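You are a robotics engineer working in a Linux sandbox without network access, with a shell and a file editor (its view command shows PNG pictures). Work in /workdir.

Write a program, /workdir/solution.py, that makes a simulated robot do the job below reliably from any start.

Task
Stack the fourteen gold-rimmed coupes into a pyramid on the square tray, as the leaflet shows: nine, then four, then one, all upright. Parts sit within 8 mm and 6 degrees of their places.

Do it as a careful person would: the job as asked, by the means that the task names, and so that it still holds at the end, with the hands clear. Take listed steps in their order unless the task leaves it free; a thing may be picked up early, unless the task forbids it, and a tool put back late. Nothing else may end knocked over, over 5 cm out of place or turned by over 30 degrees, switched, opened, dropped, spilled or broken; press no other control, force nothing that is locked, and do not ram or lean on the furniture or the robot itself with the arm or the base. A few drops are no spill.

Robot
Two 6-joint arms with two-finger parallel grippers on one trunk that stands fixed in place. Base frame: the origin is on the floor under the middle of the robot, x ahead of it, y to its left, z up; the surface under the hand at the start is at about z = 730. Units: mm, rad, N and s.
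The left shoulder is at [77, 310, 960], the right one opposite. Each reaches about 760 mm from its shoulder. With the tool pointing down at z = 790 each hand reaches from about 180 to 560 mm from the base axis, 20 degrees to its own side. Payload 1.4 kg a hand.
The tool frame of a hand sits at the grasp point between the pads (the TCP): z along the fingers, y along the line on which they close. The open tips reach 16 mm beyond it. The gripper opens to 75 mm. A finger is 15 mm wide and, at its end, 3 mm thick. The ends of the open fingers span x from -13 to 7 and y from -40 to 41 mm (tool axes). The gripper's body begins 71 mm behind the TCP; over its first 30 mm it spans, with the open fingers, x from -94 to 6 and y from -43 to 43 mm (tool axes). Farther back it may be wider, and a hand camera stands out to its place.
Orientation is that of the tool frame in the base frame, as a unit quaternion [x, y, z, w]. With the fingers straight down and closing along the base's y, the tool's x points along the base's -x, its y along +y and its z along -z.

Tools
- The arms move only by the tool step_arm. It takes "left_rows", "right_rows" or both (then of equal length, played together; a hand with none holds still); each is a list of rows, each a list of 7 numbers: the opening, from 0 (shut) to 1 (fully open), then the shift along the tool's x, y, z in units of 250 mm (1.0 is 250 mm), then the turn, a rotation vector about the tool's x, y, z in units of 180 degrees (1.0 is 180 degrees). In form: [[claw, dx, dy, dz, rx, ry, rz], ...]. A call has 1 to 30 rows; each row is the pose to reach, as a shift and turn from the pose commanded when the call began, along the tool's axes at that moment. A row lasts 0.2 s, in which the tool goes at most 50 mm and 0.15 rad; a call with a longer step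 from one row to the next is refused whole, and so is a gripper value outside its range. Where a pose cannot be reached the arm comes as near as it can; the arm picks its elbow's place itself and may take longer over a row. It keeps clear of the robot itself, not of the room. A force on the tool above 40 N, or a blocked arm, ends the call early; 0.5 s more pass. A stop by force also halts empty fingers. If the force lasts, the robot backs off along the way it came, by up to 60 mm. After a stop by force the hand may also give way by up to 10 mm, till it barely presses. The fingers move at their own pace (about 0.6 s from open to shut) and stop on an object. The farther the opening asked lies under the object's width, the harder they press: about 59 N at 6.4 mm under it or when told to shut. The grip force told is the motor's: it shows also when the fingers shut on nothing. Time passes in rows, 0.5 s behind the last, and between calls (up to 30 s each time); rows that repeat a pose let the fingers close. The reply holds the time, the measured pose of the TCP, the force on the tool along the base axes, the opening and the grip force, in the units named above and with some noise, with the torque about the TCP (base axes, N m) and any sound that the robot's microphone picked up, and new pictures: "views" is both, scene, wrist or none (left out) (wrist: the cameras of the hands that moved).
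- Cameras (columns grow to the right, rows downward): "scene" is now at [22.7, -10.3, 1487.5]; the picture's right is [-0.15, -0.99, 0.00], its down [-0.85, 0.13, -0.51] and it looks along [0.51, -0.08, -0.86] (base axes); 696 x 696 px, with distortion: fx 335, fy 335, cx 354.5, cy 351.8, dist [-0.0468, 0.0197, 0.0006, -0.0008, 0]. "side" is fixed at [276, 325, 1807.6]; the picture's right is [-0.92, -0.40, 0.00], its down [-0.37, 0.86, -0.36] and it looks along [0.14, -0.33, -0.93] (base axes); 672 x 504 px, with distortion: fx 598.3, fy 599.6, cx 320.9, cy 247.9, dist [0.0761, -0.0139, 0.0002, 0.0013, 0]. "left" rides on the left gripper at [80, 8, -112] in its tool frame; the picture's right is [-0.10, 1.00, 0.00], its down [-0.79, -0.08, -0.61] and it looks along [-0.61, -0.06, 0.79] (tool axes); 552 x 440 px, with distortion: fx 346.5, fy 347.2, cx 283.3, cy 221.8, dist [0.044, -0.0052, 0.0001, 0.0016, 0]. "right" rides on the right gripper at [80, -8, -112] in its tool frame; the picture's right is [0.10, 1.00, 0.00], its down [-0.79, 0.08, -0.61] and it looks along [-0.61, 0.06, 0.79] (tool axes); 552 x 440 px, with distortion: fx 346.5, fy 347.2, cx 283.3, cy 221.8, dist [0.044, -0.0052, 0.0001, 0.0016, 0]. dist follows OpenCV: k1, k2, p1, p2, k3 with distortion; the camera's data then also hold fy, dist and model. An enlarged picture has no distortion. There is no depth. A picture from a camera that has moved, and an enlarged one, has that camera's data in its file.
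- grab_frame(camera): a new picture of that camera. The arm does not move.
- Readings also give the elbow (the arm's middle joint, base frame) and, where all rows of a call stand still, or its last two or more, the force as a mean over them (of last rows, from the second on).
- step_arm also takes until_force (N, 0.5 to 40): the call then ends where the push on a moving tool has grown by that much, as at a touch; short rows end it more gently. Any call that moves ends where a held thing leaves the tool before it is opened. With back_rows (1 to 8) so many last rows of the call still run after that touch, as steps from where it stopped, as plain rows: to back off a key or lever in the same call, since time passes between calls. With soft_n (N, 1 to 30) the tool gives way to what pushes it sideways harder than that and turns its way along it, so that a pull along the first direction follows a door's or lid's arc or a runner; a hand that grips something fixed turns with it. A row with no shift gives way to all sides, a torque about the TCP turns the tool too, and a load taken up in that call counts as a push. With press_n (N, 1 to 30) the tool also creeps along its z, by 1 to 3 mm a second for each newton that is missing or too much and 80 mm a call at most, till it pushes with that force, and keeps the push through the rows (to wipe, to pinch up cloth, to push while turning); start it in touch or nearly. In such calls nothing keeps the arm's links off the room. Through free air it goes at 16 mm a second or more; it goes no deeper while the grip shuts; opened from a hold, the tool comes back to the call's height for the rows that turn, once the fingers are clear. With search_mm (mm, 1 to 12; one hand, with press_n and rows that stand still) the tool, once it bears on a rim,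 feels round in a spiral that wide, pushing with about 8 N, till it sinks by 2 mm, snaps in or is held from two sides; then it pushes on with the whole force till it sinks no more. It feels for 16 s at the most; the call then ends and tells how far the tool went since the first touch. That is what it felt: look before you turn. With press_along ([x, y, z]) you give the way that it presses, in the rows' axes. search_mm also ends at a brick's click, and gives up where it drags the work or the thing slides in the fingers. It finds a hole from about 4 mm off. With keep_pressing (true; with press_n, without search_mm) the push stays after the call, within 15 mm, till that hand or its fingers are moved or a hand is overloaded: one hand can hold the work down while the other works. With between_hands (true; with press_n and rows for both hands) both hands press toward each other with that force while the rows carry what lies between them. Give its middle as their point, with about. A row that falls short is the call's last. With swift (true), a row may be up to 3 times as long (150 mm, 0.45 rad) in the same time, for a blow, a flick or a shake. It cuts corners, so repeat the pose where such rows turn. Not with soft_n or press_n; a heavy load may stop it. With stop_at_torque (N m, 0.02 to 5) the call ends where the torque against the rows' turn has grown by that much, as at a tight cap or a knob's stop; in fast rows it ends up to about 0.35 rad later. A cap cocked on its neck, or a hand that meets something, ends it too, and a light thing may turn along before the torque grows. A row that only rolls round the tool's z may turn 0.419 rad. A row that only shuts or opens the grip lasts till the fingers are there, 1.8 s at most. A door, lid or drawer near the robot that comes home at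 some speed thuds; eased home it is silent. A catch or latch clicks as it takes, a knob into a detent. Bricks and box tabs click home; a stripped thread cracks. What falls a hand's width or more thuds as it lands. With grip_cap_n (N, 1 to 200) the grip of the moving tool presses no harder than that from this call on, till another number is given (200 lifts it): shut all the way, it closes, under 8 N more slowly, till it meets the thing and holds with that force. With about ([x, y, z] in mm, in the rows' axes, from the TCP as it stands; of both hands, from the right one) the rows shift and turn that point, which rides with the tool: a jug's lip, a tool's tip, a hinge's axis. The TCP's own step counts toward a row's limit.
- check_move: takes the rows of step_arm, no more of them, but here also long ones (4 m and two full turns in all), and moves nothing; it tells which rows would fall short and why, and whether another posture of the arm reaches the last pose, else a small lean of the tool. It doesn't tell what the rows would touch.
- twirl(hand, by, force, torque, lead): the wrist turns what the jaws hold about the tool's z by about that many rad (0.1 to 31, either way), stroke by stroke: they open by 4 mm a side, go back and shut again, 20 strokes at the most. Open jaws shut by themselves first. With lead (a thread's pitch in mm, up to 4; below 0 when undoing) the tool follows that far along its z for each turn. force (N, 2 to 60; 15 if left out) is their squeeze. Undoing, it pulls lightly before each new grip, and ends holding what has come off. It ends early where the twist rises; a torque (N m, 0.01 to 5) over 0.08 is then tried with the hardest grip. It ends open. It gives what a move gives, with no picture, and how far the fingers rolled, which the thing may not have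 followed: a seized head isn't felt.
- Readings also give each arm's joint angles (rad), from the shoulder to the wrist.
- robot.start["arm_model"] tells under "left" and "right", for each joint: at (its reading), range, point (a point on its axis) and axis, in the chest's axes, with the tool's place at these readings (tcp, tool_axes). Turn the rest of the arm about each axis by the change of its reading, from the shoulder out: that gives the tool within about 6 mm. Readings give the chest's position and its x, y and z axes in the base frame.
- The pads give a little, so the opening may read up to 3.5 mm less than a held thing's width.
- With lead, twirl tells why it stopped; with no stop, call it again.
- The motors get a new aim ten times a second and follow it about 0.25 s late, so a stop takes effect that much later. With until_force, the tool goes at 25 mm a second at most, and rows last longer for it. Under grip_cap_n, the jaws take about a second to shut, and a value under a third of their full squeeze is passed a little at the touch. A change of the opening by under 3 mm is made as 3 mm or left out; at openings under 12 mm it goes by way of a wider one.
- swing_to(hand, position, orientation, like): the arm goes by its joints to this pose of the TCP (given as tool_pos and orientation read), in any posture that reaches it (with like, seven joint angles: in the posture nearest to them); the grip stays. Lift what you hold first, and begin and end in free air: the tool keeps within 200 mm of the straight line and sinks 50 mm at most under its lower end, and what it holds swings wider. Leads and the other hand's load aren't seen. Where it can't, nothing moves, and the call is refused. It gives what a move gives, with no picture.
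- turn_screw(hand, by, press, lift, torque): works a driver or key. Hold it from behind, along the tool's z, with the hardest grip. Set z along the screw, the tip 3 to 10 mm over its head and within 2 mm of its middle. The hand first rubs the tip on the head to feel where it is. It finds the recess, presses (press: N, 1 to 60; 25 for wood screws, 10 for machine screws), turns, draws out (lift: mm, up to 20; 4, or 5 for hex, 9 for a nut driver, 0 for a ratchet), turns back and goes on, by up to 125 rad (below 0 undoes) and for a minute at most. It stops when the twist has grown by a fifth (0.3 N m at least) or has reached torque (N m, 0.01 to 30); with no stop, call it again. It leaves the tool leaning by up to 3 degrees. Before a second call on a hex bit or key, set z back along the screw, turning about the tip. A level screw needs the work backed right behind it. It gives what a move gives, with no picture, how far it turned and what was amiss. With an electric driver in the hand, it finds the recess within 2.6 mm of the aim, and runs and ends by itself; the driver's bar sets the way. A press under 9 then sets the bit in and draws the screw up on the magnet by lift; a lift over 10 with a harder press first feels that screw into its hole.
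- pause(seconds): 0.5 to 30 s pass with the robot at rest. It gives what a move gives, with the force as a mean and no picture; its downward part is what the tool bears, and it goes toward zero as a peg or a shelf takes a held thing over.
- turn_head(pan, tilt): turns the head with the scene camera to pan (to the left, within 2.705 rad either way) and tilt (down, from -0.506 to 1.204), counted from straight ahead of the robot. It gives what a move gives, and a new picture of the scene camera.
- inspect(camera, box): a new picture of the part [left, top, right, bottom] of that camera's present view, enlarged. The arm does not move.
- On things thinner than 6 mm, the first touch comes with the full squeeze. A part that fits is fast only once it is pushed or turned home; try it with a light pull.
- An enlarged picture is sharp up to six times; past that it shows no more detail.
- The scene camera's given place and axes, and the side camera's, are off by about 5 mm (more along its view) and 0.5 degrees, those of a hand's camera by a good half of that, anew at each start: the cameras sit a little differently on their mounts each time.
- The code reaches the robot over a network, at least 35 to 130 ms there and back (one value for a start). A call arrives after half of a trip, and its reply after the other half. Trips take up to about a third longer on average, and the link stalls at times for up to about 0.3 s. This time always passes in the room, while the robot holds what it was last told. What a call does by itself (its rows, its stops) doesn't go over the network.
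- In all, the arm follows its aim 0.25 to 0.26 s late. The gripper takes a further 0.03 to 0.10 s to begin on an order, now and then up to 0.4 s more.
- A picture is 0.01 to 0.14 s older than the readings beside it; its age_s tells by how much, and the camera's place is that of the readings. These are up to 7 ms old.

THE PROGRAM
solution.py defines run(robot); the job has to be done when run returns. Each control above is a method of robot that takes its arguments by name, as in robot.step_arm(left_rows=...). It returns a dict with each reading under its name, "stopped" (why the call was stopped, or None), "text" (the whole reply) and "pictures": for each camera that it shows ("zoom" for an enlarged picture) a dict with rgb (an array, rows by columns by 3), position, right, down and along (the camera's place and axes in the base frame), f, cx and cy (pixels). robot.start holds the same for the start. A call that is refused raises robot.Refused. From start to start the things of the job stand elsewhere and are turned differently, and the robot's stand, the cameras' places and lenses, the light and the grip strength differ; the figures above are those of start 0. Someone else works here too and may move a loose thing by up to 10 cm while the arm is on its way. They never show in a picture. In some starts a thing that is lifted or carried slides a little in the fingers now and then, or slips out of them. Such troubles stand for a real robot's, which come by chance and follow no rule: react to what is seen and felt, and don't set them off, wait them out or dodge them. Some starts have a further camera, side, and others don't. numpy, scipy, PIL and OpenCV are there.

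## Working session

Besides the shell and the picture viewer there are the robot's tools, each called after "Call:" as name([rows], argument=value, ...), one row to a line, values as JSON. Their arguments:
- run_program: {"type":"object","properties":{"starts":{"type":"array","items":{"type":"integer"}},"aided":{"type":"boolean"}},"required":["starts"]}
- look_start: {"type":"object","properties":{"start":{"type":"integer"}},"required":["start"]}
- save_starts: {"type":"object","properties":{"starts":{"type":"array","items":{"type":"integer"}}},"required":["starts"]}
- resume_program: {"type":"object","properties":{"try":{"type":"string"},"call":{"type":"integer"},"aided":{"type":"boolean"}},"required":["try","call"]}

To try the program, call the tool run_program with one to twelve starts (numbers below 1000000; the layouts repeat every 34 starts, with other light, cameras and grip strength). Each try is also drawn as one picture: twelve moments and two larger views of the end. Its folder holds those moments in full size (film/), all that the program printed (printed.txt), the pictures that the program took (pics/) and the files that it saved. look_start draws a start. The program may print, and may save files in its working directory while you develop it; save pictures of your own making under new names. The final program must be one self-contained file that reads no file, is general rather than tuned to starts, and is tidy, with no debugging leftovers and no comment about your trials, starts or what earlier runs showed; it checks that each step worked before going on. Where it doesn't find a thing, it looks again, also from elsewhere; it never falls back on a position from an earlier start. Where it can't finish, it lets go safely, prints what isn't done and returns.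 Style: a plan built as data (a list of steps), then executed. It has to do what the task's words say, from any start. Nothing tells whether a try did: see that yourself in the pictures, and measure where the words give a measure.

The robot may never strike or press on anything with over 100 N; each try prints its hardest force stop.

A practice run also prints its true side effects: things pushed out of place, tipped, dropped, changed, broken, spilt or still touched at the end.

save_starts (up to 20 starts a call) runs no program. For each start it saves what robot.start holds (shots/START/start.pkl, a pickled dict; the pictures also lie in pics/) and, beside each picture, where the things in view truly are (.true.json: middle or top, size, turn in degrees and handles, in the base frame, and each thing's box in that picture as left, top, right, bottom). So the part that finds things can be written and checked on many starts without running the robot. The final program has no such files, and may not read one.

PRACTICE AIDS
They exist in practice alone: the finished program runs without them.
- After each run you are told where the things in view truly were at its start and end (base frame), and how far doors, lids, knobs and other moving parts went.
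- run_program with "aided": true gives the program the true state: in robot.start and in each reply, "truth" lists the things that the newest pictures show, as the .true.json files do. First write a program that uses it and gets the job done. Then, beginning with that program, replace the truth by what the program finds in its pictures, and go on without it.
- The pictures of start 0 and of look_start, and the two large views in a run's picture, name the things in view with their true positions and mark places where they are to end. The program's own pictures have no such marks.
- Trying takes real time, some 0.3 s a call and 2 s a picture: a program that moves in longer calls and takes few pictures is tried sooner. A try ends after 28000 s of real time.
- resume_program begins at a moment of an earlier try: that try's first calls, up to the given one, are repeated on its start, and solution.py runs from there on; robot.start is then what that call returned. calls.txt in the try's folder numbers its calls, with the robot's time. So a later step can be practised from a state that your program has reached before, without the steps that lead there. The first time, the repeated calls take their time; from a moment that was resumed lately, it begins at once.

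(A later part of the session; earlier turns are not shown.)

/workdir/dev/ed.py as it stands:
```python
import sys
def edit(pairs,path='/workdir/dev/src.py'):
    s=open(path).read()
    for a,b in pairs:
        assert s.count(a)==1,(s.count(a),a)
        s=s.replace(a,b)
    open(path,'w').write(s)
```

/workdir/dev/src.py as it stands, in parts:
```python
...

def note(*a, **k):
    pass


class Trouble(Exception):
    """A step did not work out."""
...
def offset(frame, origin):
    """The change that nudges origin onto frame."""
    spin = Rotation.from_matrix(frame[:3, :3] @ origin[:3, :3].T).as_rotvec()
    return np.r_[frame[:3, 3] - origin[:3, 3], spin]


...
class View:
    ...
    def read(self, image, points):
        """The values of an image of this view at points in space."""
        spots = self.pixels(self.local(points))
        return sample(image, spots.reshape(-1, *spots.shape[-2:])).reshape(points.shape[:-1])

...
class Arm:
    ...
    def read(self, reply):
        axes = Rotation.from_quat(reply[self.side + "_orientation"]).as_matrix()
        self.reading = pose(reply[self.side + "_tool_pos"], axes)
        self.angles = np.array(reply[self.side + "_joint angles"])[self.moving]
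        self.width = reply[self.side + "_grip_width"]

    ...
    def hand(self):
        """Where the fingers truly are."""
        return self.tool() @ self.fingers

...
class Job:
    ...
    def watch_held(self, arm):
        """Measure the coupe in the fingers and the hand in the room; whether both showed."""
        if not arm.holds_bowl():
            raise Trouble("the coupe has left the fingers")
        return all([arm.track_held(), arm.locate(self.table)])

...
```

```bash
cd /workdir && sleep 2; sed -n 1000,1500p solution.py
```

```text
        points = np.linspace(start, end, 40)
        over = [self.table.beyond_tray(point) <= FOOT_RADIUS + 10 for point in points]
        outside = points[:np.argmax(over)] if self.place.layer == 0 else []
        return [point for point in outside[-1:] if norm(point - start) > 30]

    def way(self, rim, heading, rims):
        """The rim's way from above where it stands to above its place, and the cost of that way."""
        low = max(rim[2] + 15, self.table.rim_level(None) + CARRY)
        if not self.place.layer:
            last = gate = np.r_[(self.spot - 6 * toward(heading))[:2], low]
        else:
            last, gate = self.spot + 42 * UP, self.gate(rim, rims)
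        if norm((rim - self.spot)[:2]) < 30:
            return [np.r_[rim[:2], last[2]], last], 0
        level = [other for other in rims if other[2] > last[2] - COUPE_HEIGHT]
        above = self.route(gate, last, level, 70) if self.place.layer else [gate[:2]]
        for room, penalty in ((76, 0), (66, 150)):
            below = self.route(rim, gate, rims, room)
            if below is not None and above is not None:
                way = [np.r_[point, low] for point in below]
                way += [np.r_[point, last[2]] for point in above]
                break
        else:
            high, penalty = max(other[2] for other in rims) + COUPE_HEIGHT + 25, 1000
            over = [np.r_[point[:2], high] for point in (rim, self.front_of(rim), last)]
            way = [np.r_[rim[:2], low], *over, last]
        legs = [(start, end) for start, end in zip(way, way[1:]) if norm(end - start) > 1]
        way = way[:1] + [point for start, end in legs for point in (*self.halt(start, end), end)]
        return way, penalty + norm(np.diff(way, axis=0), axis=1).sum()

    def heading(self, rim, lean, rims):
        """The reachable heading at which the hand has most room round a bowl, and that room."""
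        arm = self.arm
        straight = arm.heading_to(rim)
        angles, solved = arm.solve(arm.reading_for(grip_pose(rim + HOVER * UP, straight, lean)))
        if not solved or angles[2] < self.bend:
            return None, 0
        options = []
        for swing in np.radians(np.arange(-75, 76, 3)):
            room = clearance(grip_pose(rim, straight + swing, lean), rims)
            options.append((min(room, 14) - 8 * abs(swing), straight + swing, room))
        for _, heading, room in sorted(options, reverse=True):
            hands = (grip_pose(rim + rise * UP, heading, lean) for rise in (HOVER, -5))
            if room > 0 and all(arm.reaches(hand, self.bend) for hand in hands):
                return heading, room
        return None, 0

    def options(self, candidates):
        """Transfers of the coupes with these rims, each with its cost."""
        neighbours = self.table.others(self.spot, 2 * BOWL_RADIUS)
        for rank, lean in enumerate(LEANS if self.place in PLACES else REST_LEANS):
            if self.place.back == 1 and lean < LEANS[0]:
                continue
            last, end_room = self.heading(self.spot, lean, neighbours)
            for rim in candidates if last is not None else ():
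                rims = self.table.others(rim)
                first, room = self.heading(rim, lean, rims)
                if first is None or not self.is_free(58, rim):
                    continue
                points, cost = self.way(rim, last, rims)
                run = np.r_[0, np.cumsum(norm(np.diff(points, axis=0), axis=1))] + 1e-6
                way = list(map(upright, points, first + (last - first) * run / run[-1]))
                cost += (40 * rank + 40 * max(0, 10 - room) + 100 * max(0, 4 - end_room)
                         + 5 * min(norm((rim - self.arm.shoulder)[:2]), 310))
                hold = inv(grip_pose(np.zeros(3), 0, lean))
                start, end = upright(rim, first), upright(self.spot, last)
                yield cost, Transfer(self.arm, self.place, hold, UP, start, way, end)

    def feasible(self, transfer):
        """Whether the hand keeps off the other coupes and the robot all the way there and back."""
        arm = self.arm
        coupes = [shifted(transfer.start, HOVER * transfer.approach), transfer.start,
                  *transfer.way, transfer.end, raised(transfer.end, HOVER)]
        hands = [coupe @ inv(transfer.hold) for coupe in coupes]
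        path = [arm.tucked_before(hands[0]), *hands, arm.tucked_before(hands[-1])]
        rims = self.table.others(transfer.start[:3, 3])
        strayed = [shifted(hand, -6 * (UP + toward(arm.heading_to(hand[:3, 3])))) for hand in path]
        return (all(arm.reaches(hand, self.bend) for hand in hands)
                and all(arm.keeps_off(hand, rims) for hand in between(path, 20))
                and arm.can_travel(strayed))

    def best(self, candidates):
        options = sorted(self.options(candidates), key=lambda option: option[0])
        return next((transfer for _, transfer in options if self.feasible(transfer)), None)

    def by_way_of_rest(self, candidates, fetcher):
        """A transfer by the fetching arm to a free spot from which the place can be reached."""
        for rest in RESTS:
            planner = Planner(self.table, fetcher, rest, self.bend)
            if planner.is_free(85, self.spot) and self.best([planner.spot]):
                transfer = planner.best(candidates)
                if transfer:
                    return transfer
        return None

    def is_free(self, room, rim):
        """Whether the place has this much room once the coupe with this rim is gone."""
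        return all(norm((other - self.spot)[:2]) > room or other[2] < self.spot[2] - 50
                   for other in self.table.others(rim))

    def turning(self, fallen, lean):
        """Transfers that take a fallen coupe by its bowl and turn it on the way to the place.

        A hand that slants along the coupe sets it upright. One that is more
        square to it can only lay it down again, pointing another way.
        """
        arm, rims = self.arm, self.table.others(fallen[:3, 3])
        hand = grip_pose(-5 * UP, 0, lean) @ pose((-2.5, 0, -6))
        roll = upright((0, 0, 0), np.pi * (lean < 0))
        start = fallen @ roll
        headings = arm.heading_to(self.spot) + np.radians(np.arange(-105, 106, 15))
        if lean in RIGHTING_LEANS:
            approach = np.r_[0.8 * fallen[:2, 2], 1]
            ends = [upright(self.spot, heading) for heading in headings]
        else:
            approach, spot = UP, np.r_[self.spot[:2], self.table.lying_level()]
            ends = [lying(spot, heading + np.pi * (lean < 0)) @ roll for heading in headings[1::2]]

        def fits(coupe):
            return arm.keeps_off(coupe @ hand, rims, 4) and arm.reaches(coupe @ hand, self.bend)

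        def passes(coupe):
            return distances(apply(coupe, GLASS_POINTS), rims).min() > 2 and fits(coupe)

        if not (self.is_free(85, fallen[:3, 3]) and fits(start)
                and fits(shifted(start, HOVER * approach))):
            return
        for end in sorted(ends, key=lambda end: norm(offset(end, start)[3:])):
            way = [raised(start, 55 if lean in RIGHTING_LEANS else CARRY), raised(end, CARRY)]
            if (self.table.beyond_tray(apply(end, -RIM_HEIGHT * UP)) > 35
                    and all(map(passes, between([end, *way[::-1]], 25)))):
                yield Transfer(arm, self.place, inv(hand), approach, start, way, end)


# ---------------------------------------------------------------- the job

class Job:
    # Head pan and tilt, and how far the arms are swung aside.
    VIEWPOINTS = [(-0.1, 1.0, 0.8), (0.25, 1.1, 1.2), (-0.45, 0.9, 1.2), (-0.1, 1.0, 1.2)]

    def __init__(self, robot):
        self.table = Table(robot)
        self.arms = {side: Arm(robot, side) for side in ("left", "right")}
        self.mapped = False
        self.calibrated = set()
        self.rescues = 0

    # -- choosing

    def side_of(self, rim):
        return "left" if apply(inv(self.table.tray), rim)[1] > 0 else "right"

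    def side_for(self, place):
        """The side whose coupes should fill a place, so that each side keeps enough for itself."""
        if place.left:
            return "left" if place.left > 0 else "right"
        table = self.table
        unfilled = [other for other in PLACES if not table.settled(other)]
        spare = (sum(self.side_of(coupe.rim) == "left" for coupe in table.loose)
                 - sum(other.left > 0 for other in unfilled))
        middle = [other for other in unfilled if other.left == 0]
        middle.sort(key=lambda other: (other.layer, other.back), reverse=bool(table.tray[1, 3] > 0))
        return "left" if middle.index(place) < spare else "right"

    def turnings(self, fallen, leans):
        """The feasible transfers of a fallen coupe to spots beside the tray, nearest first."""
        arms = sorted(self.arms.values(), key=lambda arm: norm(arm.shoulder - fallen[:3, 3]))
        rests = sorted(RESTS, key=lambda rest: norm(self.table.spot(rest) - fallen[:3, 3]))
        for lean, arm, rest in itertools.product(leans, arms, rests):
            if rest.left * arm.outward > 0:
                planner = Planner(self.table, arm, rest, LEAST_BEND)
                yield from filter(planner.feasible, planner.turning(fallen, lean))

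    def choose_fallen(self):
        """A transfer that stands up a fallen coupe or lays it where that can be done, or None."""
        fallen = self.table.fallen
        for k, coupe in enumerate(fallen):
            for transfer in self.turnings(coupe, np.roll(RIGHTING_LEANS, -(self.rescues // 2))):
                return transfer
            for transfer in itertools.islice(self.turnings(coupe, TURNING_LEANS), 40):
                fallen[k] = lying(transfer.end[:3, 3], bearing(transfer.end[:, 2]))
                leads_on = any(self.turnings(fallen[k], RIGHTING_LEANS))
                fallen[k] = coupe
                if leads_on:
                    return transfer
        return None

    def choose_standing(self, place):
        """A transfer toward filling a place, or None. A coupe that is in the way is taken."""
        table, spot = self.table, self.table.spot(place)
        movable = [coupe.rim for coupe in table.unsettled()]
        in_the_way = [rim for rim in movable
                      if norm((rim - spot)[:2]) < 2 * BOWL_RADIUS + 2 and rim[2] > spot[2] - 50]
        own, other = sorted(self.arms.values(), key=lambda arm: arm.side != self.side_for(place))
        pairs = (own, own), (other, other), (other, own), (own, other)
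        for bend, (fetcher, placer) in itertools.product((EASY_BEND, LEAST_BEND), pairs):
            rims = [rim for rim in in_the_way or movable
                    if self.side_of(rim) == fetcher.side and not table.covered(rim)]
            planner = Planner(table, placer, place, bend)
            transfer = rims and (planner.best(rims) or planner.by_way_of_rest(rims, fetcher))
            if transfer:
                return transfer
        return None

    def choose(self, place):
        """The next transfer. Fallen coupes go first, until many tries have been spent on them."""
        transfer = self.choose_standing(place)
        if (transfer is None or self.rescues < 4) and (rescue := self.choose_fallen()):
            self.rescues += 1
            return rescue
        if transfer is None:
            raise Trouble("no coupe can be brought there")
        return transfer

    # -- handling one coupe

    def sight(self, arm, coupe):
        """The rim of a standing coupe in the fingers' frame.

        A hand that leans far sees the rim edge-on at last, and goes by its readings from there.
        """
        for attempt in range(2):
            if attempt:
                arm.look_again()
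            located = arm.locate(self.table)
            expected = inv(arm.hand()) @ coupe
            if arm.sight_angle(expected @ pose(4 * UP)) < FLATTEST_SIGHT:
                return expected
            share, seen = arm.fit_rim(View(arm.picture), expected)
            if share > (0.5 if located else 0.75):
                return seen
        raise Trouble("the coupe is not where it was")

    def pick(self, transfer):
        """Close in on a bowl under the hand camera's eye and grip it."""
        arm, coupe, table = transfer.arm, transfer.start, self.table
        leeway = 8 if tilt_of(coupe) < 0.5 else 16

        def above(rise):
            return shifted(coupe, rise * transfer.approach) @ inv(transfer.hold)

        arm.travel([arm.tucked_before(above(HOVER)), above(HOVER)], 42, look=True)
        for rise, next_rise, slack in ((HOVER, 32, np.inf), (32, 0, 2.5), (0, None, 1.8)):
            for attempt in range(5):
                seen = self.sight(arm, coupe)
                if norm(offset(arm.hand() @ seen, transfer.start)[:3]) > leeway:
                    raise Trouble("the coupe has been moved")
                coupe = pose((arm.hand() @ seen)[:3, 3], coupe[:3, :3])
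                miss = offset(above(rise), arm.hand())
                if attempt == 4 or (norm(miss[:2]) < slack and abs(miss[2]) < 1.5 * slack):
                    break
                arm.close_in(above(rise))
            if next_rise is not None:
                arm.close_in(above(next_rise))
        if not table.unchanged_along(transfer.way):
            raise Trouble("another coupe has been moved")
        arm.grip(0.0)
        if not arm.holds_bowl():
            raise Trouble("the fingers did not close on the bowl")
        arm.held = seen
        table.forget(coupe[:3, 3])

    def watch_held(self, arm):
        """Measure the coupe in the fingers and the hand in the room; whether both showed."""
        if not arm.holds_bowl():
            raise Trouble("the coupe has left the fingers")
        return all([arm.track_held(), arm.locate(self.table)])

    def carry(self, transfer, coupe, pace):
        """Bring the held rim to a point of its way, with the hand leaning as planned."""
        arm = transfer.arm
        hold = pose(arm.held[:3, 3], transfer.hold[:3, :3])
        arm.travel([raised(coupe, max(arm.lag()[2], 0)) @ inv(hold)], pace, look=True)
        seen = self.watch_held(arm)
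        return seen

    def check_hold(self, transfer, here):
        """A coupe that has slid is not lifted high, nor taken where the hand no longer fits."""
        arm = transfer.arm
        slide, hand = offset(arm.held, transfer.hold), transfer.end @ inv(arm.held)
        if norm(slide[:3]) < 8 and norm(slide[3:]) < 0.15:
            return
        if (norm(slide[:3]) > 16 or norm(slide[3:]) > 0.25 or here[2, 3] < transfer.end[2, 3]
                or not arm.keeps_off(hand, self.table.others(transfer.start[:3, 3]))
                or not arm.reaches(raised(hand, 30))):
            raise Trouble("the coupe slid in the fingers")

    def set_down(self, arm, end):
        """Line the coupe up just above its spot, then lower it until it stands.

        Where the camera has little to go by, it stands once the arm no longer follows downward.
        """
        hanging, on_tray = -np.inf, self.table.beyond_tray(end[:3, 3]) < 0

        def move(rise):
            nonlocal end
            arm.close_in(raised(end, rise) @ inv(arm.held), pace=5)
            if not (self.watch_held(arm) and on_tray) and arm.lag()[2] < hanging - 5:
                end = raised(end, offset(arm.hand() @ arm.held, end)[2])
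            miss = offset(arm.hand() @ arm.held, end)
            return miss

        def line_up(rise, slack):
            for _ in range(5):
                miss = move(rise)
                if norm(miss[:2]) < slack and abs(miss[2] - rise) < 2 * slack:
                    return

        line_up(16, 2.2)
        hanging = arm.lag()[2]
        for _ in range(3):
            line_up(4.5, 1.2)
            miss = move(-1)
            if miss[2] > 2:
                miss = move(0)
            if norm(miss[:2]) < 2.6 and miss[2] < 3:
                return
        if norm(miss[:3]) > 7:
            raise Trouble("the coupe does not come to stand")

    @staticmethod
    def let_go(arm):
        """Open the fingers and draw them up, clear of the bowls.

        They part only a little at first, so that the coupe settles between them.
        """
        if arm.holds_bowl():
            arm.grip((arm.width + 4) / OPEN_WIDTH)
        if arm.opening < 1:
            arm.grip(1.0 if arm.width > 15 else 0.25)
        arm.held = None
        back = toward(bearing(arm.hand()[:3, 0]))
        arm.glide([shifted(arm.command, HOVER * UP + 5 * back)], 12, False)
        arm.opening = 1.0

    def put_back(self, transfer, passed):
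        """Retrace the way, and set the coupe where it was, as straight as the hand can get it."""
        arm = transfer.arm
        while len(passed) > 1:
            self.carry(transfer, passed.pop(), 20)
        self.carry(transfer, transfer.way[0], 20)
        swing = offset(transfer.start @ inv(transfer.hold) @ arm.held, transfer.start)[3:]
        for part in np.linspace(0, 1, 6):
            end = nudged(transfer.start, np.r_[0, 0, 0, part * swing])
            hand = end @ inv(arm.held)
            if (np.pi - tilt_of(hand) < max(REST_LEANS) and arm.reaches(raised(hand, 16))
                    and arm.keeps_off(hand, self.table.others(end[:3, 3]))):
                break
        self.set_down(arm, end)

    def deliver(self, transfer):
        """Carry the held coupe to its place; if that fails, put it back."""
        arm, passed = transfer.arm, []
        try:
            for coupe in transfer.way:
                seen = self.carry(transfer, coupe, 26 if passed else 14)
                passed.append(coupe)
                self.check_hold(transfer, coupe)
            if transfer.place in PLACES and not seen:
                arm.look_again()
                if not self.watch_held(arm):
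                    raise Trouble("the hand camera does not show the coupe over its place")
            self.set_down(arm, transfer.end)
        except Trouble as trouble:
            for _ in range(3):
                with contextlib.suppress(Trouble):
                    if arm.holds_bowl():
                        self.put_back(transfer, passed)
                    break
            raise

    def move(self, transfer):
        try:
            self.pick(transfer)
            self.deliver(transfer)
        finally:
            self.let_go(transfer.arm)

    # -- steps and their checks

    def map_table(self, _=None):
        """Survey the table, from further viewpoints if something is missing."""
        self.mapped = False
        for pan, tilt, spread in self.VIEWPOINTS:
            for arm in self.arms.values():
                arm.park(spread)
            self.table.face(pan, tilt)
            try:
                complete = self.table.survey()
            except Trouble:
                continue
            self.mapped = True
            if complete:
                return
        if not self.mapped:
            raise Trouble("the tray is not in sight")

    def is_mapped(self, _):
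        return self.mapped

    def calibrate(self, side):
        """Show a hand's camera the table from a few poses, to learn arm error and fingers."""
        arm, table = self.arms[side], self.table
        centre = table.tray[:3, 3]
        straight = arm.heading_to(centre)
        span = norm((centre - arm.shoulder)[:2])
        top = max([table.rim_level(0)] + [rim[2] for rim in table.rims()])
        looks = [(0, max(span - 190, 250), 115, 0.25), (0, span - 110, 85, 0.5),
                 (0, span - 40, 85, 0.7), (0.3, 330, 75, 0.55), (0.6, 330, 75, 0.45),
                 (0.5, 260, 75, 0.3)]
        views, located = [], 0
        arm.travel([arm.tucked(straight)], 42)
        for swing, reach, rise, lean in looks:
            heading = straight + arm.outward * swing
            point = np.r_[(arm.shoulder + reach * toward(heading))[:2], top + rise]
            arm.travel([grip_pose(point, heading - arm.outward * swing / 3, lean)], 42, look=True)
            located += arm.locate(table)
            views.append(View(arm.picture))
        self.map_table()
        if located < 3:
            raise Trouble(f"the {side} camera did not find the gold circles")
        arm.find_fingers(views)
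        self.calibrated.add(side)

    def is_calibrated(self, side):
        return side in self.calibrated

    def fill(self, place):
        """Make one transfer for a place, and look at what came of it."""
        try:
            transfer = self.choose(place)
            self.table.fresh = None if place in self.table.placed else place
            self.move(transfer)
        finally:
            self.map_table()

    def is_filled(self, place):
        return self.table.settled(place)


PLAN = [
    Step("find the tray and the coupes", Job.map_table, Job.is_mapped, None, 4),
    Step("calibrate the left hand", Job.calibrate, Job.is_calibrated, "left", 3),
    Step("calibrate the right hand", Job.calibrate, Job.is_calibrated, "right", 3),
    *(Step(f"set a coupe: {place.name}", Job.fill, Job.is_filled, place, 8) for place in PLACES),
]


def run(robot):
    """Always work on the first step whose check fails, until none does."""
    job, tries = Job(robot), Counter()
    while undone := [step for step in PLAN if not step.check(job, step.subject)]:
        step = undone[0]
        if tries[step] == step.tries:
            print("Not done:", "; ".join(step.name for step in undone))
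            return
        tries[step] += 1
        try:
            step.action(job, step.subject)
        except (Trouble, robot.Refused) as trouble:
            print(f"{step.name}: {trouble}")
    print("The pyramid stands.")
```

```bash
cd /workdir && cat > dev/final.py <<'EOF'
import re,ast
s=open('/workdir/dev/src.py').read().replace('def note(*a, **k):\n    pass\n\n\n','')
s=''.join(l for l in s.splitlines(True) if not re.search(r'\bnote\(',l))
def rep(a,b):
    global s
    assert s.count(a)==1,(s.count(a),a)
    s=s.replace(a,b)
rep('''        seen = self.watch_held(arm)
        return seen
''','''        return self.watch_held(arm)
''')
rep('''            miss = offset(arm.hand() @ arm.held, end)
            return miss
''','''            return offset(arm.hand() @ arm.held, end)
''')
rep('''        except Trouble as trouble:
            for _ in range(3):''','''        except Trouble:
            for _ in range(3):''')
ast.parse(s); assert 'note' not in s; assert max(map(len,s.splitlines()))<=100
open('/workdir/solution.py','w').write(s); print(len(s.splitlines()),'lines')
EOF
python3 dev/final.py
python3 -m pyflakes solution.py 2>&1 | head
cat > dev/unused.py <<'EOF'
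import ast,re,collections
src=open('/workdir/solution.py').read(); t=ast.parse(src)
words=collections.Counter(re.findall(r'[A-Za-z_]\w*',src))
for n in ast.walk(t):
    if isinstance(n,(ast.FunctionDef,ast.ClassDef)) and words[n.name]<2: print('def once',n.name)
    if isinstance(n,ast.FunctionDef):
        st={x.id for x in ast.walk(n) if isinstance(x,ast.Name) and isinstance(x.ctx,ast.Store)}|{a.arg for a in n.args.args}|{h.name for h in ast.walk(n) if isinstance(h,ast.ExceptHandler) and h.name}
        ld={x.id for x in ast.walk(n) if isinstance(x,ast.Name) and isinstance(x.ctx,ast.Load)}
        u=st-ld-{'_','self'}
        if u: print('unused in',n.name,u)
for n in t.body:
    if isinstance(n,ast.Assign):
        for x in ast.walk(n.targets[0]):
            if isinstance(x,ast.Name) and words[x.id]<2: print('const once',x.id)
    if isinstance(n,(ast.Import,ast.ImportFrom)):
        for a in n.names:
            if words[a.asname or a.name]<2: print('import once',a.name)
attrs_s={x.attr for x in ast.walk(t) if isinstance(x,ast.Attribute) and isinstance(x.ctx,ast.Store)}
attrs_l={x.attr for x in ast.walk(t) if isinstance(x,ast.Attribute) and isinstance(x.ctx,ast.Load)}
print('attrs never read',attrs_s-attrs_l)
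print([l for l in src.splitlines() if re.search(r'\b(open|pickle|imwrite|truth|time\.)\b\(?',l) and not l.strip().startswith(('#','"""'))])
EOF
python3 dev/unused.py; cat dev/truth.py
```

```text
1459 lines
python3.13: No module named pyflakes
attrs never read set()
[]
import sys,numpy as np
# lines: start trayx trayy yaw | 9 xy pairs | 4 xy pairs | 1 xy pair
for l in sys.stdin:
    if not l.strip(): continue
    h,*L=[np.array(p.split(),float) for p in l.split('|')]
    a=np.radians(h[3]+90); R=np.array([[np.cos(a),-np.sin(a)],[np.sin(a),np.cos(a)]]); out=[]
    for k,P in enumerate(L):
        g=np.arange(3-k)-(2-k)/2; G=np.array([[i,j] for i in g for j in g])*66@R.T+h[1:3]
        P=P.reshape(-1,2); assert len(P)==len(G),(h[0],k,len(P))
        out.append(np.linalg.norm(G[:,None]-P,axis=2).min(axis=1).max().round(1))
    print(int(h[0]),*out)
```

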